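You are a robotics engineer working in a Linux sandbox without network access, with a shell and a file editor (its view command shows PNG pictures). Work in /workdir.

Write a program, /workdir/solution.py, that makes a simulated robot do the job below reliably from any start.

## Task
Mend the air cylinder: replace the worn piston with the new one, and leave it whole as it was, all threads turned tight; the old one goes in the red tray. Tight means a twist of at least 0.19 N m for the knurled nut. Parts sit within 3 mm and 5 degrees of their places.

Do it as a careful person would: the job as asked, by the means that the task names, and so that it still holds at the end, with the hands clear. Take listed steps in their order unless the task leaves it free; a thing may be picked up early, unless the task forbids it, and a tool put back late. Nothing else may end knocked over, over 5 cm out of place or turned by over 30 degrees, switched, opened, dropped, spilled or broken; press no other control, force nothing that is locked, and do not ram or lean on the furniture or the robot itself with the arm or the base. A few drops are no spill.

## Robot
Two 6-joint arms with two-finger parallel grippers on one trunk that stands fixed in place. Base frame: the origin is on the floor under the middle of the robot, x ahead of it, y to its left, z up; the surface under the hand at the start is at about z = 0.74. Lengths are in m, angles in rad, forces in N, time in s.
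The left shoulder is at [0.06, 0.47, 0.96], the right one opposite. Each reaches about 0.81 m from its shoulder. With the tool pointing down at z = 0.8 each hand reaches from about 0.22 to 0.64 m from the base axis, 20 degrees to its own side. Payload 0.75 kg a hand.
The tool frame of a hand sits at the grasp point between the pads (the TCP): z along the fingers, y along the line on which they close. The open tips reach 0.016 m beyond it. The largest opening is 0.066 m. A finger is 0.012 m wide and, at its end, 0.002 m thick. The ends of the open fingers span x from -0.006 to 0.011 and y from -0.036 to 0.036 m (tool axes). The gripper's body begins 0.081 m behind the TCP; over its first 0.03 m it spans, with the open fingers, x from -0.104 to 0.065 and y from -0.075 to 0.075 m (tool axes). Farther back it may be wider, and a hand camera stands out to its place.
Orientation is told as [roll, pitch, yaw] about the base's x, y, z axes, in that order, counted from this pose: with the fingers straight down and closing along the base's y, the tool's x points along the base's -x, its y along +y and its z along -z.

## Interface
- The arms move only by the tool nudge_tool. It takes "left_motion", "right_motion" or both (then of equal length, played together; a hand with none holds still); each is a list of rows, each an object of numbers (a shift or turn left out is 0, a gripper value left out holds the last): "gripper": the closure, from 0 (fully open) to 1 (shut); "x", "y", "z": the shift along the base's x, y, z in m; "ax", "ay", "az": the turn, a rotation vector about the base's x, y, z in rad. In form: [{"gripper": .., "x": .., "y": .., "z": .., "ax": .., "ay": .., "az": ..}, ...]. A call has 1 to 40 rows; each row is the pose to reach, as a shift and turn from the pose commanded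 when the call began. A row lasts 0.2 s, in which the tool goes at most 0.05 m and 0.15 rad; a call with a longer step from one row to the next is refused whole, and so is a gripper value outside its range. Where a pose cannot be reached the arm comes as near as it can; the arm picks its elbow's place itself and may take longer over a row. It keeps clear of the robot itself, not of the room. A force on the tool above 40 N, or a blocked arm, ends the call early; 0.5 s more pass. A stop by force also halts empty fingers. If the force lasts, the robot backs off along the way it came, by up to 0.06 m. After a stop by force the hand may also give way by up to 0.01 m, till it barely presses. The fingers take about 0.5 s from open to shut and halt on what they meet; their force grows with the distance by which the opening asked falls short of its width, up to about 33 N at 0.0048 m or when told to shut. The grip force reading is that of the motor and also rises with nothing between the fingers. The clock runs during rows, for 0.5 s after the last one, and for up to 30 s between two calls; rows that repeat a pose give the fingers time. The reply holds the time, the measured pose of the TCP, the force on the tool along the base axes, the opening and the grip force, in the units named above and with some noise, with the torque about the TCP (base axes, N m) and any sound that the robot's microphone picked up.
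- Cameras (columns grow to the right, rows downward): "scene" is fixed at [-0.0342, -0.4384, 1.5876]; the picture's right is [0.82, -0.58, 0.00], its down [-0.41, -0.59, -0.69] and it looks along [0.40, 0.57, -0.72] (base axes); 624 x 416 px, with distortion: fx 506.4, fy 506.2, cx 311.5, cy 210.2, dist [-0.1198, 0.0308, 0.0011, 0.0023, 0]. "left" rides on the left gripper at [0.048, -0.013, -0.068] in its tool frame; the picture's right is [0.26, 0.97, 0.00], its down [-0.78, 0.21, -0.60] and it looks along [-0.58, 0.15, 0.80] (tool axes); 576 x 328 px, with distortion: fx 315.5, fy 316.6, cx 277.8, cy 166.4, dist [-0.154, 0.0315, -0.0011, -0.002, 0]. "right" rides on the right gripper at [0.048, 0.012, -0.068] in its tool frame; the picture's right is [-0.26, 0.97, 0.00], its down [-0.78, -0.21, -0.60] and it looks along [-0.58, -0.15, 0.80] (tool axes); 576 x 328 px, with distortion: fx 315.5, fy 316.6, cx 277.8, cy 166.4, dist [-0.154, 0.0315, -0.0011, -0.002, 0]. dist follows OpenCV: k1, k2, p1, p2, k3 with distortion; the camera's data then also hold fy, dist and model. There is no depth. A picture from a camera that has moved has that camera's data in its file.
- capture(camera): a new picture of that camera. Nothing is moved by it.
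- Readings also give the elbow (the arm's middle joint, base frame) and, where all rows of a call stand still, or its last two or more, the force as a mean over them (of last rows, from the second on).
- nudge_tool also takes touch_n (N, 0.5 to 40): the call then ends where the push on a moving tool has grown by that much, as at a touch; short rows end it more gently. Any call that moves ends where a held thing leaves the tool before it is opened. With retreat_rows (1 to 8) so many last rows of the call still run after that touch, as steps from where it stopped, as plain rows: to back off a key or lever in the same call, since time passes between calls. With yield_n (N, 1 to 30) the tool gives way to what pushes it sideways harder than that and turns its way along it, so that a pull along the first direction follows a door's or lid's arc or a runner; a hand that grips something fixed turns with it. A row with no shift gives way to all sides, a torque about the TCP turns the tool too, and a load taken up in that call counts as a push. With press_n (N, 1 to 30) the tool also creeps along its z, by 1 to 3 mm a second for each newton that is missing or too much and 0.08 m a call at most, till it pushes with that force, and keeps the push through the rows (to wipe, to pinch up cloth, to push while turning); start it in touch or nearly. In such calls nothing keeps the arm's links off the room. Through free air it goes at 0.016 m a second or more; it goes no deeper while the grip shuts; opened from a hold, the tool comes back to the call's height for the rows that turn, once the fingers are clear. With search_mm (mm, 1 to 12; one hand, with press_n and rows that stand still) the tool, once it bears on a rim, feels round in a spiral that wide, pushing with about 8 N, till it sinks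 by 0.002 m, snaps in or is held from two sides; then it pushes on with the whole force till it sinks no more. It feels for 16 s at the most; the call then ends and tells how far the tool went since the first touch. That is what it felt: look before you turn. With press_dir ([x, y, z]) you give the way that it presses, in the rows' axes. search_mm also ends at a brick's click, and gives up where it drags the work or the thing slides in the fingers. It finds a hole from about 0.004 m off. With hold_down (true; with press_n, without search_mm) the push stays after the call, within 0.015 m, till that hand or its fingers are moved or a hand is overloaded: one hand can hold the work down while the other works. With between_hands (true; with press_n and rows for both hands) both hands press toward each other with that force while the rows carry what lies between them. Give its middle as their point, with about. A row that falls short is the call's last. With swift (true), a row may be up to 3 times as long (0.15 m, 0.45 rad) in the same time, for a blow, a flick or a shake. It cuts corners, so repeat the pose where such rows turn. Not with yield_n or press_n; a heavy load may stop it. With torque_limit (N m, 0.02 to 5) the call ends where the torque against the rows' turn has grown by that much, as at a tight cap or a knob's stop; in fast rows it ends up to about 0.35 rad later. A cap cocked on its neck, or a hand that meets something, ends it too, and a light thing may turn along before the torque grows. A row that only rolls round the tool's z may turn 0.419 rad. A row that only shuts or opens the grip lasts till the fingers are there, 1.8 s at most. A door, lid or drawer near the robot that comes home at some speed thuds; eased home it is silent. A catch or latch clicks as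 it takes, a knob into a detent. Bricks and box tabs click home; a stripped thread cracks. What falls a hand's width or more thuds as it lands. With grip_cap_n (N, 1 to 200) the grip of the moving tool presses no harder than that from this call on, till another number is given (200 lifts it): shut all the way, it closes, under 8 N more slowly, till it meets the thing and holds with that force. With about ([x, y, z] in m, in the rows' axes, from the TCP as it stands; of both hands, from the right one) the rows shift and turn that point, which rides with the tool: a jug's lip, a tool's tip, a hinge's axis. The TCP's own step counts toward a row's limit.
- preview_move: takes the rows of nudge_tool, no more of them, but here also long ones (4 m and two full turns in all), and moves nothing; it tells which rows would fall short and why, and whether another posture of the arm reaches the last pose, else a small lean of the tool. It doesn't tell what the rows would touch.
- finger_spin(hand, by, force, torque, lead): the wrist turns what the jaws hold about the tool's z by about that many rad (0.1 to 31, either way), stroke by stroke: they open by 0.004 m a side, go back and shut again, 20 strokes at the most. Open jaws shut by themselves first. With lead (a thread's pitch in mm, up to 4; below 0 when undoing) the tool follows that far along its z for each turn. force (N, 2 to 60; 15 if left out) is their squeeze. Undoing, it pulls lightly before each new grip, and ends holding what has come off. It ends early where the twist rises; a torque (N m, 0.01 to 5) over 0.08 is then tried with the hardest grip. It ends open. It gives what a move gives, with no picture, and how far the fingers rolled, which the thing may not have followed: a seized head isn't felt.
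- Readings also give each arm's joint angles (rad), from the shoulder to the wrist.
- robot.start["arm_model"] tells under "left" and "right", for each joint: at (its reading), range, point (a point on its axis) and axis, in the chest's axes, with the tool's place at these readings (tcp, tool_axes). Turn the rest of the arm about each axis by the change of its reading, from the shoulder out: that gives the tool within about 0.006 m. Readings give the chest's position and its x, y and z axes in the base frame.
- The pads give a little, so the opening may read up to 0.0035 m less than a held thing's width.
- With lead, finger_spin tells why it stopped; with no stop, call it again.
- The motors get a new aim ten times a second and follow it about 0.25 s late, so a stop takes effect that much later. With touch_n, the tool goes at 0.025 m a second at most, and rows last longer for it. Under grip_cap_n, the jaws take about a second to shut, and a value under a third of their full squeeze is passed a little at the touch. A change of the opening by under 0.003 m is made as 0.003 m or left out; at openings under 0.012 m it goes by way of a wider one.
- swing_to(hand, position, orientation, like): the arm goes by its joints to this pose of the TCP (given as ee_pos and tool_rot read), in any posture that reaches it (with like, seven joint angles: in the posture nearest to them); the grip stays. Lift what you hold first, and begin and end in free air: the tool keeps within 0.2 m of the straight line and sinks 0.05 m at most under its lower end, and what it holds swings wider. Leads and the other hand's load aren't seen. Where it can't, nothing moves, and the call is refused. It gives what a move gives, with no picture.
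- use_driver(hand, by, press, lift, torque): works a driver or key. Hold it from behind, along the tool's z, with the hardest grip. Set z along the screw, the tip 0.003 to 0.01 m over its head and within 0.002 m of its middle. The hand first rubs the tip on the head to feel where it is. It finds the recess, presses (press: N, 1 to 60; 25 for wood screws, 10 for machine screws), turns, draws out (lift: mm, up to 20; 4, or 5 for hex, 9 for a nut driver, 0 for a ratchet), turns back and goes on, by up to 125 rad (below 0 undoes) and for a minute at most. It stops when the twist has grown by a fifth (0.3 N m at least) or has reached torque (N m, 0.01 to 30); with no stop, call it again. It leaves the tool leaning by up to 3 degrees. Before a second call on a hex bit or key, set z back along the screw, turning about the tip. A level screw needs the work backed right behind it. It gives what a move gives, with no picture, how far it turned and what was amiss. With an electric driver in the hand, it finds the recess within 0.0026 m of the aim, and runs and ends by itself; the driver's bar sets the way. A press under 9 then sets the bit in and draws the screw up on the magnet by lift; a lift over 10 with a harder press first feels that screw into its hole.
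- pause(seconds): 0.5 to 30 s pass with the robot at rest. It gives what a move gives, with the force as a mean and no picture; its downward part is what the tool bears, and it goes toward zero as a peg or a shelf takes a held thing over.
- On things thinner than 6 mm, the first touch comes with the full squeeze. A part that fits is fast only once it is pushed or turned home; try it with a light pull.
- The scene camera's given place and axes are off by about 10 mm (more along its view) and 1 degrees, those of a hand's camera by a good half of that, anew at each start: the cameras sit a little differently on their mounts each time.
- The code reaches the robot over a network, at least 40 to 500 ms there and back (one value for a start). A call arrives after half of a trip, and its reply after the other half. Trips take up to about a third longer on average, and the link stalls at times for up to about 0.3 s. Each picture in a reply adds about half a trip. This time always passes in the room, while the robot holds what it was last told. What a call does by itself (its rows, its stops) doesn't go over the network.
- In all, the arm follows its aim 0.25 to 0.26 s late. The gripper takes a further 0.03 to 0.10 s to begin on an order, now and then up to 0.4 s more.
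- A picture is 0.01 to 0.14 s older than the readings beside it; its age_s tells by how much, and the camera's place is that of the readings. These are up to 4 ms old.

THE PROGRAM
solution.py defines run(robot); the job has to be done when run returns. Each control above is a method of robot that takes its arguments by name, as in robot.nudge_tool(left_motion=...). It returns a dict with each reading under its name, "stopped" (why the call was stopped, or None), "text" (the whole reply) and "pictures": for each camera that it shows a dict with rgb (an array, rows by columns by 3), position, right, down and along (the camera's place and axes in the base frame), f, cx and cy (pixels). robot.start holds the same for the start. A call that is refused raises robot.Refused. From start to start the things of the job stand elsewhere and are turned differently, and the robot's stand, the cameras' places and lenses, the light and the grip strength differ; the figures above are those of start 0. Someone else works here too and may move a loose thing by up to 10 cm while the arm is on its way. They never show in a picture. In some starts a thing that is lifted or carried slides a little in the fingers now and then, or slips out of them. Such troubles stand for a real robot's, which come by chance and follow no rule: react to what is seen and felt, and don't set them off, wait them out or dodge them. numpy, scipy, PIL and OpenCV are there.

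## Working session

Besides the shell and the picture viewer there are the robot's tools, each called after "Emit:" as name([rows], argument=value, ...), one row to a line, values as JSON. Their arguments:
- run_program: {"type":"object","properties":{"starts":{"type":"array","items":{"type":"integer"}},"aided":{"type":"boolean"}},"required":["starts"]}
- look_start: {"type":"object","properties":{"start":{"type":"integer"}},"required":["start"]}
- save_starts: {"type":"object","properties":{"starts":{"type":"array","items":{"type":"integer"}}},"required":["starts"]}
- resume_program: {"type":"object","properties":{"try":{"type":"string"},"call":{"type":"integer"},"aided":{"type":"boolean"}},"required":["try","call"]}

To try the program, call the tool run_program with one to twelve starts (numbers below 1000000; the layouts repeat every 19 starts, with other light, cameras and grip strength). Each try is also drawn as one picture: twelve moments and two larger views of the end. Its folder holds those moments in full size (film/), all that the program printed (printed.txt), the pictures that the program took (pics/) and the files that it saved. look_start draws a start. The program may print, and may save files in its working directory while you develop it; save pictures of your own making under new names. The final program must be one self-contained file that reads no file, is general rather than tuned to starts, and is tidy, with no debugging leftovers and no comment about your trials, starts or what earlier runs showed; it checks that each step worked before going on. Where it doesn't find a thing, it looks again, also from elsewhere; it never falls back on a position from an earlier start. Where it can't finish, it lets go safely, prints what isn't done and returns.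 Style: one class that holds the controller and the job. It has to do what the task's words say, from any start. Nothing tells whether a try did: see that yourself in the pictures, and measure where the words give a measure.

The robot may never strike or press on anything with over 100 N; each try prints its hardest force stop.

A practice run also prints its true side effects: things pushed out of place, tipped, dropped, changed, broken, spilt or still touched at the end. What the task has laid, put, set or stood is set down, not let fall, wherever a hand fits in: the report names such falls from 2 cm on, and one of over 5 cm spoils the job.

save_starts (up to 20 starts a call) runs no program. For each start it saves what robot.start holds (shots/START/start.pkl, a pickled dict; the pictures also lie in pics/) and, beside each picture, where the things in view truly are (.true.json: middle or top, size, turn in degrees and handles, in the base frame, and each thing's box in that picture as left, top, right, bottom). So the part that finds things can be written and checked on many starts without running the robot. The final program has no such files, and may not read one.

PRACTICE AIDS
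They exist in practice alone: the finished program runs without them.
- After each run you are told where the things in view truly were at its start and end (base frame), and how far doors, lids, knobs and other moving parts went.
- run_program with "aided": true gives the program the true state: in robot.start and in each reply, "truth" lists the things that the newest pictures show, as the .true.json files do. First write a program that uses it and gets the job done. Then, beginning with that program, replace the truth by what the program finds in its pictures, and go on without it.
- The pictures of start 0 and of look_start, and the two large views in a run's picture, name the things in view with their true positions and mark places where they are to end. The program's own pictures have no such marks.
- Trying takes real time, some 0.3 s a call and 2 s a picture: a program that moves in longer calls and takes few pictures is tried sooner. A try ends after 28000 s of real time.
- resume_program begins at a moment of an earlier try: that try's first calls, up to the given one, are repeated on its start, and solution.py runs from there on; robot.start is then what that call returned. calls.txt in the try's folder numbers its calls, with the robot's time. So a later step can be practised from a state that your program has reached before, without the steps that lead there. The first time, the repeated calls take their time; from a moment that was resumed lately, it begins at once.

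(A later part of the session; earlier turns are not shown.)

```bash
cd /workdir; ls; ls src dev runs; cat src/a_geom.py
```

```text
__pycache__
dev
pics
runs
shots
solution.py
src
start0
dev:
an1.py
an2.py
an3.py
an4.py
an5.py
an6.py
an7.py
build.sh
crop.py
e2.py
e3.py
e4.py
e5.py
e6.py
e7.py
e8.py
e9.py
hooks.py
hull.py
kin.py
lib.py
mont.py
t_fing.py
t_nut.py
vis.py

runs:
002_start0
003_start0
003_start4
003_start6
004_start0
005_start0
006_start0
007_start0
008_start0
009_start0
010_start0
011_start0
011_start1
011_start2
012_start0

src:
a_geom.py
b_vision.py
c_parts.py
d_ctrl.py
"""Mend the air cylinder: swap the worn piston for the new one and close the cylinder again.

The hand cameras are calibrated on the fingertips and the arms on the cylinder itself; all parts
are then located by fitting their outlines to the pictures. Poses are 4x4 matrices in a level
world frame that nearly coincides with the robot's base frame.
"""
from types import SimpleNamespace as Record

import cv2
import numpy as np
from scipy.spatial.transform import Rotation

HANDS = ("left", "right")
JOINTS = [0, 1, 3, 4, 5, 6]                   # the readings hold one joint that does not move
TOOL_DOWN = np.diag([-1.0, 1.0, -1.0])
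UP = np.array([0.0, 0.0, 1.0])
TABLE = 0.74
WRIST = 0.2                                   # from the wrist's centre to the TCP
FULL_OPENING = 0.066
STRETCH = 0.6                                 # the farthest that the wrist is taken from the shoulder

# The joints rest SAG short of their command; the shoulder's friction adds or takes FRICTION.
SAG = np.array([0.0, -0.019, -0.006, 0.0, -0.001, 0.0])
FRICTION = np.array([0.0, 0.013, 0.0, 0.0, 0.0, 0.0])
STIFFNESS = np.array([86.0, 300.0, 200.0, 60.0, 70.0, 10.0])


# ---------------------------------------------------------------------------------- geometry

def turn(vector):
    """The rotation matrix of a rotation vector."""
    return cv2.Rodrigues(np.asarray(vector, float))[0]


def turn_vector(matrix):
    return Rotation.from_matrix(matrix).as_rotvec()


def frame(position=(0, 0, 0), axes=None):
    pose = np.eye(4)
    pose[:3, 3] = position
    if axes is not None:
        pose[:3, :3] = axes
    return pose


def inverse(pose):
    return frame(-pose[:3, :3].T @ pose[:3, 3], pose[:3, :3].T)


def apply(pose, points):
    return np.asarray(points, float) @ pose[:3, :3].T + pose[:3, 3]


def offset(six):
    """The pose made of a shift and a rotation vector."""
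    return frame(six[:3], turn(six[3:]))


def offset_of(pose):
    return np.r_[pose[:3, 3], turn_vector(pose[:3, :3])]


def shifted(pose, shift):
    return frame(pose[:3, 3] + shift, pose[:3, :3])


def raised(pose, height):
    return shifted(pose, height * UP)


def between(a, b, share):
    way = turn_vector(b[:3, :3] @ a[:3, :3].T)
    return frame(a[:3, 3] + share * (b[:3, 3] - a[:3, 3]), turn(share * way) @ a[:3, :3])


def eased(start, goal, speed):
    """The rows of a straight move that starts and ends gently."""
    way = pose_error(goal, start)
    count = int(1.4 * max(norm(way[:3]) / (0.2 * speed), norm(way[3:]) / 0.1)) + 1
    share = np.arange(1, count + 1) / count
    return [between(start, goal, s) for s in 0.2 * share + 0.8 * share * share * (3 - 2 * share)]


def norm(vector):
    return float(np.linalg.norm(vector))


def heading(angle):
    return np.array([np.cos(angle), np.sin(angle), 0.0])


def bearing(vector):
    return float(np.arctan2(vector[1], vector[0]))


def wrap(angle, period=2 * np.pi):
    return (angle + period / 2) % period - period / 2


def tilt_of(pose):
    return float(np.arccos(np.clip(abs(pose[2, 2]), 0, 1)))


def tool_pose(position, yaw, lean=0.0, lean_yaw=None):
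    """Fingers down, camera looking toward yaw, fingertips leaning toward lean_yaw."""
    toward = heading(yaw if lean_yaw is None else lean_yaw)
    return frame(position, turn(lean * np.cross(toward, UP)) @ turn(yaw * UP) @ TOOL_DOWN)


def forward(arm, angles):
    """The tool's pose at these joint angles, and its Jacobian."""
    pose, axes, points = np.eye(4), [], []
    for axis, point, angle in zip(arm.axes, arm.points, angles - arm.zero):
        axes.append(pose[:3, :3] @ axis)
        points.append(apply(pose, point))
        rotation = turn(axis * angle)
        pose = pose @ frame(point - rotation @ point, rotation)
    pose = pose @ arm.tool
    axes = np.array(axes)
    return pose, np.r_[np.cross(axes, pose[:3, 3] - np.array(points)).T, axes.T]


def pose_error(goal, pose):
    return np.r_[goal[:3, 3] - pose[:3, 3], turn_vector(goal[:3, :3] @ pose[:3, :3].T)]


def backward(arm, goal, angles):
    """Joint angles for a tool pose, starting from the given ones, and the error that is left."""
    for _ in range(40):
        pose, jacobian = forward(arm, angles)
        error = pose_error(goal, pose)
        if np.abs(error).max() < 2e-6:
            break
        step = jacobian.T @ np.linalg.solve(jacobian @ jacobian.T + 1e-6 * np.eye(6), error)
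        angles = np.clip(angles + step * min(1.0, 0.4 / np.abs(step).max()), *arm.limits)
    return angles, np.abs(error).max()
```

```bash
cd /workdir; cat src/b_vision.py src/c_parts.py
```

```text
# ---------------------------------------------------------------------------------- shapes

def prism(corners, low, high, edges=True):
    """An upright convex solid; its corners run anticlockwise."""
    corners = np.asarray(corners, float)
    sides = np.roll(corners, -1, 0) - corners
    out = sides[:, ::-1] * [1, -1] / np.linalg.norm(sides, axis=1)[:, None]
    shape = Record(planes=np.r_[np.c_[out, np.zeros(len(out))], [UP, -UP]],
                   reach=np.r_[(out * corners).sum(1), high, -low], round=None, edges=[])
    if edges:
        for a, side in zip(corners, sides):
            shape.edges += [segment(np.r_[a, z], np.r_[a + side, z]) for z in (low, high)]
    return shape


def plate(half_x, half_y, chamfer, low, high):
    x, y, c = half_x, half_y, chamfer
    return prism([[x, c - y], [x, y - c], [x - c, y], [c - x, y],
                  [-x, y - c], [-x, c - y], [c - x, -y], [x - c, -y]], low, high)


def segment(a, b, dark=0, step=0.003):
    """Points along an edge: place, direction and whether it is darker on its left."""
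    count = max(1, int(norm(b - a) / step))
    points = a + (np.arange(count)[:, None] + 0.5) / count * (b - a)
    return np.c_[points, np.tile(np.r_[(b - a) / norm(b - a), dark], (count, 1))]


def circle(centre, radius, z, dark=0):
    angles = np.linspace(0, 2 * np.pi, max(14, int(2 * np.pi * radius / 0.0027)), endpoint=False)
    cos, sin, one = np.cos(angles), np.sin(angles), np.ones(len(angles))
    return np.c_[centre[0] + radius * cos, centre[1] + radius * sin, z * one, -sin, cos, 0 * one, dark * one]


def ring(centre, radius, z, dark=0):
    """A round edge that hides nothing."""
    return Record(planes=None, round=None, edges=[circle(centre, radius, z, dark)])


def rod(centre, radius, low, high, dark=0, ends=(True, True), sides=True):
    """An upright round solid."""
    angles = np.arange(20) * np.pi / 10
    shape = prism(np.asarray(centre) + radius * np.c_[np.cos(angles), np.sin(angles)], low, high, False)
    shape.round = Record(centre=np.asarray(centre, float), radius=radius, low=low, high=high,
                         dark=dark, ends=ends, sides=sides)
    return shape


def round_edges(solid, eye):
    """The rims of a round solid and its two side lines as seen from the eye."""
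    edges, view = [], eye[:2] - solid.centre
    if solid.ends[0]:
        edges.append(circle(solid.centre, solid.radius, solid.low, solid.dark))
    if solid.ends[1]:
        rim = circle(solid.centre, solid.radius, solid.high, solid.dark)
        rim[(rim[:, :2] - solid.centre) @ view > solid.radius ** 2, 6] = 0
        edges.append(rim)
    if solid.sides and norm(view) > solid.radius:
        for side in (1, -1):
            angle = bearing(view) + side * np.arccos(solid.radius / norm(view))
            foot = solid.centre + solid.radius * heading(angle)[:2]
            ends = [np.r_[foot, solid.low], np.r_[foot, solid.high]][::side]
            edges.append(segment(*ends, dark=solid.dark))
    return edges


def hidden(points, eye, shapes):
    covered = np.zeros(len(points), bool)
    for shape in shapes:
        if shape.planes is not None:
            slope = (points - eye) @ shape.planes.T
            slope[np.abs(slope) < 1e-12] = 1e-12
            hit = (shape.reach - 0.0002 - shape.planes @ eye) / slope
            enter = np.where(slope < 0, hit, 0).max(1)
            covered |= np.where(slope > 0, hit, 1).min(1).clip(max=1) > enter.clip(min=0)
    return covered


def finger_edges(opening):
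    """The straight edges of both fingertips in the tool frame."""
    lines = [((0.0087, 0.0030, 0.0135), (0.0132, 0.0128, -0.0090), 0.0018),
             ((-0.0001, 0.0, 0.0161), (0.0066, 0.0, 0.0160), 0.0011),
             ((-0.0196, 0.0049, -0.0339), (-0.0022, 0.0001, 0.0148), 0.0026)]
    edges = []
    for side in (1, -1):
        for a, b, step in lines:
            ends = [(np.array(p) + [0, opening / 2, 0]) * [1, side, 1] for p in (a, b)]
            edges.append(segment(*ends[::-side], dark=1, step=step))
    return np.concatenate(edges)


# ---------------------------------------------------------------------------------- pictures

def make_view(picture):
    rgb = np.asarray(picture["rgb"], np.float32)
    axes = np.array([picture["right"], picture["down"], picture["along"]], float).T
    lens = np.array([[picture["f"], 0, picture["cx"]], [0, picture.get("fy", picture["f"]), picture["cy"]], [0, 0, 1]])
    return Record(image=cv2.GaussianBlur(rgb, (0, 0), 0.7), lens=lens,
                  dist=np.array(picture.get("dist", np.zeros(5)), float),
                  pose=frame(picture["position"], Rotation.from_matrix(axes).as_matrix()),
                  free=np.ones(rgb.shape[:2], np.uint8), size=np.array(rgb.shape[1::-1]))


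def project(view, points):
    """Pixels of points given in the camera's frame."""
    depth = np.maximum(points[..., 2], 1e-3)
    x, y = points[..., 0] / depth, points[..., 1] / depth
    r2 = np.minimum(x * x + y * y, 2.5)
    k1, k2, p1, p2, k3 = view.dist
    gain = 1 + r2 * (k1 + r2 * (k2 + r2 * k3))
    bent = np.stack([x * gain + 2 * p1 * x * y + p2 * (r2 + 2 * x * x),
                     y * gain + p1 * (r2 + 2 * y * y) + 2 * p2 * x * y], -1)
    return bent * np.diag(view.lens)[:2] + view.lens[:2, 2]


def rays(view, pixels):
    """Unit directions of pixels in the camera's frame."""
    flat = cv2.undistortPointsIter(np.asarray(pixels, float).reshape(-1, 1, 2), view.lens, view.dist,
                                   None, None, (3, 30, 1e-9)).reshape(-1, 2)
    lines = np.c_[flat, np.ones(len(flat))]
    return lines / np.linalg.norm(lines, axis=1)[:, None]


def sample(image, pixels, border=cv2.BORDER_REPLICATE):
    pixels = pixels.astype(np.float32)
    return cv2.remap(image, pixels[..., 0], pixels[..., 1], cv2.INTER_LINEAR, borderMode=border)


def mask_fingers(view, mount, opening):
    """Mark the pixels that the fingers cover."""
    outline = np.array([(-0.032, 0.008, -0.068), (-0.0196, 0.0049, -0.034), (-0.0017, 0, 0.016), (0.0082, 0, 0.016),
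                        (0.0082, 0.002, 0.016), (0.0142, 0.015, -0.014), (0.021, 0.06, -0.014), (-0.032, 0.06, -0.068)])
    share = np.linspace(0, 1, 8, endpoint=False)[:, None, None]
    outline = (outline + share * (np.roll(outline, -1, 0) - outline)).transpose(1, 0, 2).reshape(-1, 3)
    for side in (1, -1):
        pixels = project(view, apply(inverse(mount), (outline + [0, opening / 2, 0]) * [1, side, 1]))
        cv2.fillPoly(view.free, [np.clip(pixels, -3000, 3000).round().astype(np.int32)], 0)
    view.free = cv2.erode(view.free, np.ones((7, 7), np.uint8))


def in_view(view, pixels):
    inside = ((pixels > 3) & (pixels < view.size - 4)).all(-1)
    spot = np.clip(pixels.round().astype(int), 0, view.size - 1)
    return inside & (view.free[spot[..., 1], spot[..., 0]] > 0)


def edge_pixels(view, pose, edges):
    """Pixels and normals of edge points; pose leads from the thing's frame to the camera's."""
    pixels = project(view, apply(pose, edges[:, :3]))
    along = project(view, apply(pose, edges[:, :3] + 1e-4 * edges[:, 3:6])) - pixels
    return pixels, along[:, ::-1] * [-1, 1] / (np.linalg.norm(along, axis=1)[:, None] + 1e-9)


def visible_edges(view, shapes, pose, others=()):
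    """The edge points of a thing that neither it nor the others, as (shapes, pose), hide."""
    eye = inverse(pose)[:3, 3]
    edges = np.concatenate([edge for shape in shapes
                            for edge in (round_edges(shape.round, eye) if shape.round else shape.edges)])
    edges = edges[in_view(view, project(view, apply(pose, edges[:, :3])))]
    edges = edges[~hidden(edges[:, :3], eye, shapes)]
    for other, other_pose in others:
        back = inverse(other_pose)
        edges = edges[~hidden(apply(back @ pose, edges[:, :3]), back[:3, 3], other)]
    return edges


def nearest_edges(view, pixels, normals, dark, window):
    """For each pixel, the distance along its normal to the picture's edge and that edge's strength."""
    steps = np.arange(-window - 1, window + 1.01, 0.5)
    line = pixels[:, None] + steps[None, :, None] * normals[:, None]
    aside = (normals[:, ::-1] * [1, -1])[:, None]
    profile = sum(sample(view.image, line + k * aside) for k in (-1, 0, 1)) / 3
    change, steps = profile[:, 2:] - profile[:, :-2], steps[1:-1]
    slope = np.where(dark[:, None] * change.sum(2) < 0, 0.0, np.sqrt((change ** 2).mean(2)))
    inner = slope[:, 1:-1]
    merit = ((inner >= slope[:, 2:]) & (inner > slope[:, :-2])) * np.sqrt(inner) * np.exp(-(steps[1:-1] / window) ** 2)
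    row, best = np.arange(len(pixels)), merit.argmax(1) + 1
    a, b, c = slope[row, best - 1], slope[row, best], slope[row, best + 1]
    distance = steps[best] + np.clip(0.25 * (a - c) / np.minimum(a - 2 * b + c, -1e-6), -0.5, 0.5)
    return distance, np.where(merit.max(1) > 0, b, 0.0)


def fit_edges(view, edges_at, pose, spread, windows=(5, 3, 2, 2), prior=None):
    """Refine a pose (thing to camera) so that the thing's edges meet the picture's.

    spread is the covariance, or the six deviations, of the prior pose in the thing's own frame.
    """
    spread = np.asarray(spread, float)
    belief = np.linalg.inv(spread) if spread.ndim == 2 else np.diag(spread ** -2.0)
    prior = pose if prior is None else prior
    result = Record(pose=pose, score=0.0, count=0, information=np.zeros((6, 6)))
    for window in windows:
        edges = edges_at(result.pose)
        if len(edges) < 12:
            return Record(pose=pose, score=0.0, count=0, information=np.zeros((6, 6)))
        pixels, normals = edge_pixels(view, result.pose, edges)
        distance, strength = nearest_edges(view, pixels, normals, edges[:, 6], window)
        moved = [project(view, apply(result.pose @ offset(1e-5 * unit), edges[:, :3])) for unit in np.eye(6)]
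        jacobian = np.stack([((m - pixels) * normals).sum(1) / 1e-5 for m in moved], 1)
        so_far, step = offset_of(inverse(prior) @ result.pose), np.zeros(6)
        for _ in range(5):
            miss = distance - jacobian @ step
            weight = (strength > 2) * strength / (strength + 8) / (1 + (4 * miss / window) ** 2) * (2 / window) ** 2
            information = jacobian.T @ (jacobian * weight[:, None])
            step = np.linalg.solve(information + belief, jacobian.T @ (weight * distance) - belief @ so_far)
        met = (np.abs(distance - jacobian @ step) < 1) & (strength > 2.5)
        result = Record(pose=result.pose @ offset(step), score=float(met.mean()), count=int(met.sum()),
                        information=information)
    return result


def edge_maps(image, blur):
    """For 16 directions, how clearly each pixel lies on an edge across it: any edge, and one that brightens."""
    smooth = cv2.GaussianBlur(image, (0, 0), blur)
    gx, gy = (cv2.Sobel(smooth, -1, *order) * blur / 8 for order in ((1, 0), (0, 1)))
    xx, xy, yy = (gx * gx).mean(2), (gx * gy).mean(2), (gy * gy).mean(2)
    power, light_x, light_y = xx + yy + 1e-6, gx.sum(2), gy.sum(2)
    clear = np.sqrt(power) / (np.sqrt(power) + 5)
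    maps = []
    for angle in np.arange(16) * np.pi / 8:
        c, s = float(np.cos(angle)), float(np.sin(angle))
        across = ((c * c * xx + 2 * c * s * xy + s * s * yy) / power) ** 3 * clear
        maps.append((across, across * (c * light_x + s * light_y > 0)))
    return np.array(maps, np.float32)


def direction_index(normals):
    return np.round(np.arctan2(normals[:, 1], normals[:, 0]) / (np.pi / 8)).astype(int) % 16


def peaks(score, count, radius):
    """The best places (column, row) in a score map, kept apart by the radius."""
    score, found = score.copy(), []
    for _ in range(count):
        row, column = np.unravel_index(score.argmax(), score.shape)
        found.append((float(score[row, column]), np.array([column, row])))
        cv2.circle(score, (int(column), int(row)), int(radius), -1.0, -1)
    return found


def slide_edges(view, edges_at, poses, reach, count=3):
    """Slide each pose across the picture by up to reach pixels; the best results, best first."""
    maps = edge_maps(view.image, 1.5)
    maps[:, :, view.free == 0] = 0.15
    maps = np.pad(maps, ((0, 0), (0, 0), (reach, reach), (reach, reach)), constant_values=0.15)
    found = []
    for pose in poses:
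        edges = edges_at(pose)
        if len(edges) < 12:
            continue
        pixels, normals = edge_pixels(view, pose, edges)
        total = sum(maps[k, int(dark), y:y + 2 * reach + 1:2, x:x + 2 * reach + 1:2]
                    for (x, y), k, dark in zip(pixels.round().astype(int), direction_index(normals), edges[:, 6]))
        for score, spot in peaks(total / len(edges), count, 4):
            a, b = rays(view, [pixels.mean(0), pixels.mean(0) + 2 * spot - reach])
            found.append((score, frame(axes=turn(np.cross(a, b))) @ pose))
    return [pose for _, pose in sorted(found, key=lambda item: -item[0])[:count]]


# ---------------------------------------------------------------------------------- the parts
# The cylinder's and the head's frames lie in the head's top face, a nut's and a piston's in its foot.

HEAD_TOP = 0.098                              # above the bench
STUDS = [np.array([x, y, 0.0]) for x in (-0.038, 0.038) for y in (-0.038, 0.038)]
STUD_TOP = 0.014
NUT_HEIGHT = 0.017
PISTON_FOOT = -0.068
PISTON_HEIGHT = 0.125


def nut_shapes(x=0.0, y=0.0, z=0.0):
    return [rod((x, y), 0.01225, z + 0.006, z + NUT_HEIGHT, dark=1), ring((x, y), 0.0043, z + NUT_HEIGHT)]


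NUT = nut_shapes()
HEAD = [plate(0.05, 0.05, 0.0085, -0.015, 0.0), rod((0, 0), 0.018, 0.0, 0.0157 + 0.0005)]
BASE = [plate(0.05, 0.05, 0.008, -0.088, -0.068), prism([[.056, -.072], [.056, .072], [-.056, .072], [-.056, -.072]], -0.098, -0.088)]
BARREL = [rod((0, 0), 0.0435, -0.068, -0.016)]
ROD_END = [rod((0, 0), 0.008, 0.0175, 0.0555)]
```

```bash
cd /workdir; cat src/d_ctrl.py
```

```text
class CylinderRepair:
    """Controls both arms and does the job."""

    def __init__(self, robot):
        self.robot = robot
        self.reading = robot.start
        self.arms = {hand: self.make_arm(hand) for hand in HANDS}
        for hand in HANDS:
            self.arms[hand].command = self.arms[hand].angles + SAG
        self.cylinder = None
        self.fitted = Record(nuts=set(range(4)), head=True, piston=True)

    # ------------------------------------------------------------------------------ arm state

    def make_arm(self, hand):
        model, chest = self.robot.start["arm_model"][hand], np.array(self.robot.start["chest position"])
        axes = np.array(model["axis"])[JOINTS]
        arm = Record(axes=axes / np.linalg.norm(axes, axis=1)[:, None], points=np.array(model["point"])[JOINTS] + chest,
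                     zero=np.array(model["at"])[JOINTS], limits=np.array(model["range"])[JOINTS].T,
                     tool=frame(model["tcp"] + chest, Rotation.from_matrix(np.array(model["tool_axes"]).T).as_matrix()),
                     errors=np.zeros(15), covariance=None, sightings=[], mount=None, belief=None, sag=SAG.copy(), load=0.0)
        arm.shoulder = arm.points[1]
        arm.angles = self.read_angles(arm, hand)
        return arm

    def read_pose(self, hand):
        axes = Rotation.from_euler("xyz", self.reading[hand + "_tool_rot"]).as_matrix() @ TOOL_DOWN
        return frame(self.reading[hand + "_ee_pos"], axes)

    def read_angles(self, arm, hand):
        """Joint angles refined by the tool's pose, which reads more finely."""
        angles, pose = np.array(self.reading[hand + "_joint angles"])[JOINTS], self.read_pose(hand)
        now, jacobian = forward(arm, angles)
        weighted = jacobian.T * np.array([1e-4] * 3 + [1e-3] * 3) ** -2.0
        return angles + np.linalg.solve(weighted @ jacobian + np.eye(6) * 1e-3 ** -2, weighted @ pose_error(pose, now))

    def call(self, name, **arguments):
        reply = getattr(self.robot, name)(**arguments)
        if "left_ee_pos" in reply:
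            self.reading = reply
            for hand, arm in self.arms.items():
                arm.angles = self.read_angles(arm, hand)
        return reply

    def true_pose(self, hand, angles=None, errors=None):
        """Where the tool truly is: the readings, corrected by the joints' and the base's errors."""
        arm = self.arms[hand]
        errors = arm.errors if errors is None else errors
        return shifted(forward(arm, (arm.angles if angles is None else angles) + errors[:6])[0], errors[6:9])

    def solve(self, hand, goal, near=None):
        """The joint readings at which the tool truly has this pose, or None if there are none."""
        arm = self.arms[hand]
        near = arm.angles if near is None else near
        angles, error = backward(arm, shifted(goal, -arm.errors[6:9]), near + arm.errors[:6])
        return angles - arm.errors[:6] if error < 1e-4 else None

    def opening(self, hand):
        return self.reading[hand + "_opening"]

    # ------------------------------------------------------------------------------ motion

    def send(self, hand, commands, opening=None, **options):
        """Play joint commands as rows of tool poses; a new opening is set in a row of its own."""
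        arm = self.arms[hand]
        origin, rows, last = forward(arm, arm.command)[0], [], np.zeros(3)
        if opening is not None:
            rows.append({"gripper": float(np.clip(1 - opening / FULL_OPENING, 0, 1))})
        for command in commands:
            step = pose_error(forward(arm, command)[0], origin)
            other = step[3:] * (1 - 2 * np.pi / max(norm(step[3:]), 1e-9))
            last = step[3:] = min(step[3:].copy(), other, key=lambda vector: norm(vector - last))
            rows.append(dict(zip(("x", "y", "z", "ax", "ay", "az"), step.tolist())))
        reply = self.call("nudge_tool", **{hand + "_motion": rows}, **options)
        if reply["stopped"]:
            arm.command = self.holding_command(hand, arm.angles)
        elif commands:
            arm.command = commands[-1]
        return reply

    def holding_command(self, hand, angles, push=0.0):
        """The command under which the arm rests at these angles with its load and pushes down so hard."""
        arm = self.arms[hand]
        return angles + arm.sag + forward(arm, angles)[1][2] * (arm.load - push) / STIFFNESS

    def follow(self, hand, poses, push=0.0, rest=True, learn=True, opening=None, **options):
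        """Lead the tool through these true poses, one row each, pushing every joint through its friction."""
        arm = self.arms[hand]
        angles, commands = arm.angles, []
        lead = np.clip(arm.command - self.holding_command(hand, angles), -FRICTION, FRICTION)
        for pose in poses:
            following = self.solve(hand, pose, angles)
            if following is None:
                raise RuntimeError("a pose is out of the %s arm's reach" % hand)
            lead = np.clip(lead + (following - angles) * FRICTION / 0.0015, -FRICTION, FRICTION)
            angles = following
            commands.append(self.holding_command(hand, angles, push) + lead)
        if rest:
            commands += [commands[-1], commands[-1], commands[-1] - 0.8 * lead]
        for first in range(0, len(commands), 39):
            reply = self.send(hand, commands[first:first + 39], None if first else opening, **options)
            if reply["stopped"]:
                return reply
        if learn:
            arm.sag += 0.15 * np.clip(angles - arm.angles, -0.01, 0.01)
        return reply

    def move(self, hand, goal, speed=0.12, **options):
        """Go straight to a true pose, easing in and out."""
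        return self.follow(hand, eased(self.true_pose(hand), goal, speed), **options)

    def roll(self, hand, angle, step=0.4, rise=0.0, **options):
        """Turn the wrist's last joint to this angle, the rest of the arm only rising."""
        arm = self.arms[hand]
        goal = np.r_[backward(arm, raised(forward(arm, arm.command)[0], rise), arm.command)[0][:5], angle]
        count = int(abs(angle - arm.command[5]) / step) + 1
        return self.send(hand, list(np.linspace(arm.command, goal, count + 1)[1:]), **options)

    def anchor(self, hand):
        """Give the arm an absolute aim in free air, so that its commanded pose is known exactly."""
        arm = self.arms[hand]
        command = self.holding_command(hand, arm.angles)
        pose = forward(arm, command)[0]
        self.call("swing_to", hand=hand, position=pose[:3, 3].tolist(), like=np.insert(command, 2, 0.0).tolist(),
                  orientation=Rotation.from_matrix(pose[:3, :3] @ TOOL_DOWN).as_euler("xyz").tolist())
        arm.command = command

    def reachable(self, hand, pose, stretch=STRETCH):
        """The pose, leant outward as far as the arm's reach requires."""
        arm = self.arms[hand]
        axis = np.cross(heading(self.outward(hand, pose[:3, 3])), UP)
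        for lean in np.arange(0, 1.2, 0.004):
            leant = frame(pose[:3, 3], turn(lean * axis) @ pose[:3, :3])
            if norm(apply(leant, (0, 0, -WRIST)) - arm.errors[6:9] - arm.shoulder) < stretch:
                break
        return leant

    def travel(self, hand, goal, height, **options):
        """Go up to a height, across, and down to the goal."""
        poses = [self.true_pose(hand)]
        for pose in (poses[0], goal):
            if pose[2, 3] < height - 0.005:
                poses.append(self.reachable(hand, raised(pose, height - pose[2, 3]), STRETCH - 0.005))
        poses.append(goal)
        return self.follow(hand, [pose for a, b in zip(poses, poses[1:]) for pose in eased(a, b, 0.15)], **options)

    def set_opening(self, hand, opening, **options):
        return self.send(hand, [], opening, **options)

    # ------------------------------------------------------------------------------ calibration

    def calibrate_camera(self, hand, picture):
        """Find the camera's place on the hand from the open fingers in its picture."""
        arm, view = self.arms[hand], make_view(picture)
        nominal, fingers = inverse(view.pose) @ self.read_pose(hand), finger_edges(self.opening(hand))

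        def edges_at(pose):
            return fingers[in_view(view, project(view, apply(pose, fingers[:, :3])))]

        guesses = slide_edges(view, edges_at, [raised(nominal, z) for z in np.arange(-0.024, 0.025, 0.003)], 60, 4)
        fit = max((fit_edges(view, edges_at, guess, [0.01] * 3 + [0.008] * 3, (10, 7, 5, 3, 2, 2), nominal)
                   for guess in guesses), key=lambda fit: fit.score)
        arm.mount = inverse(fit.pose)
        arm.belief = np.diag(np.array([0.03, 0.004, 0.004, 0.06, 0.06, 0.04, 0.012, 0.012, 0.005] + [0.01] * 6) ** -2.0)
        arm.belief[9:, 9:] += fit.information
        arm.covariance = np.linalg.inv(arm.belief)
        return fit.score > 0.75

    def camera_pose(self, hand, angles=None, errors=None):
        arm = self.arms[hand]
        errors = arm.errors if errors is None else errors
        return self.true_pose(hand, angles, errors) @ offset(errors[9:]) @ arm.mount

    def mount(self, hand):
        return offset(self.arms[hand].errors[9:]) @ self.arms[hand].mount

    def look(self, hand):
        """A picture from a hand, with the camera's true pose and the fingers masked."""
        view = make_view(self.call("capture", camera=hand)["pictures"][hand])
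        view.told, view.pose, view.hand, view.angles = view.pose, self.camera_pose(hand), hand, self.arms[hand].angles
        mask_fingers(view, self.mount(hand), self.opening(hand))
        return view

    def sensitivity(self, hand, angles, thing):
        """How a thing seems displaced, in its own frame, for each of the arm's errors."""
        errors = self.arms[hand].errors
        base = inverse(thing) @ self.camera_pose(hand, angles)
        return np.stack([offset_of(base @ inverse(self.camera_pose(hand, angles, errors + 1e-5 * unit)) @ thing) / 1e-5
                         for unit in np.eye(len(errors))], 1)

    def recalibrate(self, hand):
        """Fit the arm's errors to all its sightings of the cylinder."""
        arm = self.arms[hand]
        for _ in range(2 if len(arm.sightings) < 4 else 1):
            total, pull = arm.belief.copy(), -arm.belief @ arm.errors
            for seen in arm.sightings:
                miss = offset_of(inverse(self.cylinder) @ self.camera_pose(hand, seen.angles) @ seen.pose)
                if seen.jacobian is None or len(arm.sightings) < 5:
                    seen.jacobian = self.sensitivity(hand, seen.angles, self.cylinder)
                total += seen.jacobian.T @ seen.weight @ seen.jacobian
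                pull += seen.jacobian.T @ seen.weight @ miss
            arm.covariance = np.linalg.inv(total)
            arm.errors = arm.errors + arm.covariance @ pull

    def cylinder_shapes(self):
        shapes = BASE + BARREL + (HEAD if self.fitted.head else [])
        shapes += ROD_END if self.fitted.piston else []
        for index in self.fitted.nuts:
            shapes += nut_shapes(*STUDS[index])
        return shapes

    def sight_cylinder(self, view, others=(), search=False):
        """Fit the cylinder in a hand's picture and improve that arm's calibration by it."""
        hand, arm, shapes = view.hand, self.arms[view.hand], self.cylinder_shapes()
        expected = inverse(view.pose) @ self.cylinder
        jacobian = self.sensitivity(hand, view.angles, self.cylinder)
        noise = np.diag(np.array([0.0003] * 3 + [0.0012] * 3) ** 2)
        spread = 4 * jacobian @ arm.covariance @ jacobian.T + 25 * noise
        covers = [(other, inverse(view.pose) @ pose) for other, pose in others]

        def edges_at(pose):
            return visible_edges(view, shapes, pose, covers)

        guesses, windows = [expected], (5, 3, 2, 2)
        if search:
            trials = [shifted(expected @ frame(axes=turn(yaw * UP)), expected[:3, 3] * scale)
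                      for yaw in (-0.07, 0, 0.07) for scale in (-0.06, 0, 0.06)]
            guesses, windows = slide_edges(view, edges_at, trials, 70), (10, 8, 6, 4, 3, 2, 2)
        fit = max((fit_edges(view, edges_at, guess, spread, windows, expected) for guess in guesses), key=lambda fit: fit.score)
        fit.miss = offset_of(inverse(expected) @ fit.pose)
        if fit.score > 0.45:
            weight = fit.information @ np.linalg.inv(np.eye(6) + noise @ fit.information)
            arm.sightings.append(Record(angles=view.angles, pose=fit.pose, weight=weight, jacobian=None))
            self.recalibrate(hand)
            view.pose = self.camera_pose(hand, view.angles)
        return fit

    def outward(self, hand, point):
        """The bearing of a point from the arm's shoulder."""
        return bearing(point - self.arms[hand].shoulder)

    def least_lean(self, hand, point, stretch=STRETCH):
        """How far the fingers must lean outward for the wrist to stay this near the shoulder."""
        arm = self.arms[hand]
        away = point - arm.errors[6:9] - arm.shoulder
        for lean in np.arange(0, 1.3, 0.005):
            if np.hypot(norm(away[:2]) - WRIST * np.sin(lean), away[2] + WRIST * np.cos(lean)) < stretch:
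                return float(lean)
        return np.inf

    def view_pose(self, hand, point, distance, swing=0.0, lean=0.0):
        """A tool pose from which the camera sees the point clear of the fingers."""
        out = self.outward(hand, point)
        for extra in np.arange(0, 1.0, 0.02):
            pose = tool_pose(point, out + swing, lean + extra, out)
            pose = pose @ frame((0.2 * distance + 0.008, 0, -distance))
            if self.least_lean(hand, pose[:3, 3], 0.58) <= lean + extra:
                break
        return pose

    def calibrate_arm(self, hand):
        top = self.cylinder[:3, 3]
        for number, (distance, swing, lean) in enumerate(((0.13, 0, 0.1), (0.11, 0.9, 0), (0.12, 0, 0.3), (0.11, -0.9, 0))):
            self.move(hand, self.view_pose(hand, top, distance, swing, lean))
            self.sight_cylinder(self.look(hand), search=number < 3)
```

```bash
cd /workdir; cat dev/hooks.py dev/build.sh dev/e8.py dev/lib.py dev/mont.py dev/crop.py
```

```text
import pickle, time, os
np.set_printoptions(precision=4,suppress=True,linewidth=220)
_LOG=open('dev.log','w',buffering=1)
def log(*a): print(*a,file=_LOG)
def mm(v): return np.round(np.asarray(v)*1e3,1)
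def overlay(view,items,name,sc=2):
    im=cv2.resize((255*(view.image.clip(0,255)/255.)**.75).astype(np.uint8),None,fx=sc,fy=sc,interpolation=cv2.INTER_CUBIC)
    for (shapes,pose),col in zip(items,((0,255,0),(255,0,255),(0,255,255),(255,255,0))*3):
        e=visible_edges(view,shapes,pose,[i for i in items if i[0] is not shapes])
        for p in project(view,apply(pose,e[:,:3])): cv2.circle(im,tuple(np.round((p+.5)*sc-.5).astype(int).tolist()),1,col,-1)
    cv2.imwrite(name,im[...,::-1])
class Dev(CylinderRepair):
    n=0
    truth=None
    def call(self,name,**k):
        rep=super().call(name,**k); self.n+=1
        if rep.get('truth'): self.truth=rep['truth']
        if name=='capture':
            self.__dict__.setdefault('caps',[]).append(dict(n=self.n,hand=k['camera'],truth=rep.get('truth'),pic=rep['pictures'][k['camera']],
               pose=self.camera_pose(k['camera']) if k['camera'] in HANDS else None,tool=self.true_pose(k['camera']) if k['camera'] in HANDS else None,
               opening=self.opening(k['camera']) if k['camera'] in HANDS else None))
        extra=[l for l in rep['text'].split('\n') if not l.startswith(('clock','left_','right_','chest','left joints','right joints','taken','stops so far'))]
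        opts={a:b for a,b in k.items() if 'motion' not in a}
        if extra or (opts and name not in ('capture','swing_to')): log(' #%d t=%s'%(self.n,rep.get('clock')),name,opts,'|',' / '.join(extra))
        return rep
    def show(self,h,tag='',goal=None):
        a=self.arms[h]; P=self.true_pose(h); r=self.reading
        log('#%d'%self.n,tag,'pos',*mm(P[:3,3]-(self.cylinder[:3,3] if goal is None else goal[:3,3])),'| z',*P[:2,2].round(3),'q7 %.2f'%a.angles[5],'| lag',*mm(a.command-self.holding_command(h,a.angles)).round().astype(int),'| F',*r[h+'_ft_force'],'Mz',r[h+'_ft_torque'][2],'| open',r[h+'_opening'],r[h+'_finger_force'])
    def tr(self,name): return [(t['centre'],t['yaw'],t['tilt']) for t in self.truth if t['name']==name and 'centre' in t]
    def near(self,name,p):
        t=self.tr(name)
        return min(t,key=lambda t:norm(np.array(t[0])[:2]-p[:2])) if t else None
    def sight_cylinder(self,view,others=(),search=False):
        f=super().sight_cylinder(view,others,search)
        log('#%d'%self.n,'sight',view.hand,'%.2f'%f.score,f.count,*mm(f.miss))
        return f
    def dump(self,name):
        d={k:v for k,v in self.__dict__.items() if k not in('robot','reading','caps')}
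        pickle.dump(d,open(name+'.pkl','wb')); log('STATE',name,'at call',self.n)
    def save_caps(self): pickle.dump(self.__dict__.get('caps',[]),open('caps.pkl','wb'))
    @classmethod
    def load(cls,robot,path):
        s=cls.__new__(cls); s.__dict__.update(pickle.load(open(path,'rb'))); s.robot=robot; s.reading=robot.start
        return s
#!/bin/bash
cd /workdir; cat src/*.py dev/hooks.py "$@" > solution.py; python3 -m py_compile solution.py
def run(robot):
    j=Dev(robot); j.truth=robot.start['truth']
    try: go(j,robot)
    finally: j.save_caps()
def undo(j,h,i,lean,axis,spot):
    a=j.arms[h]; nut=apply(j.cylinder,STUDS[i]); out=j.outward(h,nut); p=nut+0.024*UP
    g=tool_pose(p,out,lean)
    j.travel(h,j.reachable(h,raised(g,0.05)),0.94,opening=0.034); j.sight_cylinder(j.look(h))
    j.move(h,g,0.05); j.show(h,'down',g)
    sw=0.7 if axis else 2.8; turned=0; tested=0
    for k in range(40):
        dz=min(turned,38)/6.28*0.00075
        j.set_opening(h,0.031); P=j.true_pose(h)
        if norm(P[:3,3]-p-dz*UP)>0.0025: j.move(h,raised(g,dz)@frame(axes=turn((0,0,a.angles[5]-j.solve(h,g,np.r_[a.angles[:5],0])[5]))),0.03); j.show(h,'centred',g)
        j.roll(h,sw); j.show(h,'back',g)
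        j.roll(h,-sw,opening=0.0); j.show(h,'turned',g); turned+=2*sw
        if turned>30 and turned-tested>3:
            tested=turned; P=j.true_pose(h)
            j.move(h,raised(P,0.010),0.03,learn=False,rest=False); j.show(h,'pull',P)
            if j.true_pose(h)[2,3]-P[2,3]>0.006: break
            j.move(h,P,0.03,learn=False)
    log('turned',turned)
    j.move(h,j.reachable(h,raised(j.true_pose(h),0.02)),0.04); j.look(h); log(j.near('knurled nut',p))
    j.fitted.nuts.discard(i)
    j.roll(h,0)
    G=tool_pose((*spot,TABLE+0.020),j.outward(h,np.r_[spot,0]),lean)
    j.travel(h,raised(G,0.015),0.93); j.look(h); log(j.near('knurled nut',G[:3,3]))
    j.move(h,raised(G,-0.001),0.02,learn=False); j.show(h,'set',G); j.set_opening(h,0.04); j.move(h,raised(G,0.04)); j.look(h); log(j.near('knurled nut',G[:3,3]))
def go(j,robot):
    c=j.tr('cylinder head')[0][0]; j.cylinder=frame((c[0],c[1],TABLE+HEAD_TOP))
    for h in HANDS: j.calibrate_camera(h,robot.start['pictures'][h]); j.anchor(h); j.show(h,'anchored')
    j.move('left',tool_pose((0.3,0.33,1.05),-0.5))
    h='right'
    j.calibrate_arm(h)
    undo(j,h,3,0.17,True,(0.42,-0.13))
    undo(j,h,2,0.17,False,(0.36,-0.14))
    undo(j,h,1,0.0,False,(0.30,-0.14))
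    undo(j,h,0,0.0,False,(0.24,-0.13))
    j.dump('s1')
import glob
exec(''.join(open(f).read() for f in sorted(glob.glob('/workdir/src/*.py'))))
import pickle
np.set_printoptions(precision=4,suppress=True,linewidth=220)
def mm(v): return np.round(np.asarray(v)*1e3,1)
import sys,glob
from PIL import Image,ImageDraw
def mont(files,out,cols=3,scale=1.0,rot=False):
    ims=[Image.open(f).convert('RGB') for f in files]
    w=int(max(i.width for i in ims)*scale);h=int(max(i.height for i in ims)*scale)
    W=Image.new('RGB',(w*cols,h*((len(ims)+cols-1)//cols)))
    for j,(im,f) in enumerate(zip(ims,files)):
        if rot: im=im.rotate(180)
        im=im.resize((int(im.width*scale),int(im.height*scale)),Image.LANCZOS)
        ImageDraw.Draw(im).text((3,3),f.split('/')[-1],fill=(255,255,0))
        W.paste(im,((j%cols)*w,(j//cols)*h))
    W.save(out)
if __name__=='__main__':
    a=sys.argv
    mont(a[4:],a[1],int(a[2]),abs(float(a[3])),float(a[3])<0)
import sys
from PIL import Image
# usage: out scale file:x0,y0,x1,y1 ...
s=float(sys.argv[2]); ims=[]
for a in sys.argv[3:]:
    f,b=a.split(':'); b=tuple(map(int,b.split(',')))
    im=Image.open(f).convert('RGB').crop(b); im=im.point(lambda v:int(255*(v/255)**0.7)); ims.append(im.resize((int(im.width*s),int(im.height*s)),Image.BICUBIC))
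W=Image.new('RGB',(sum(i.width for i in ims),max(i.height for i in ims)));x=0
for i in ims: W.paste(i,(x,0));x+=i.width
W.save(sys.argv[1])
```

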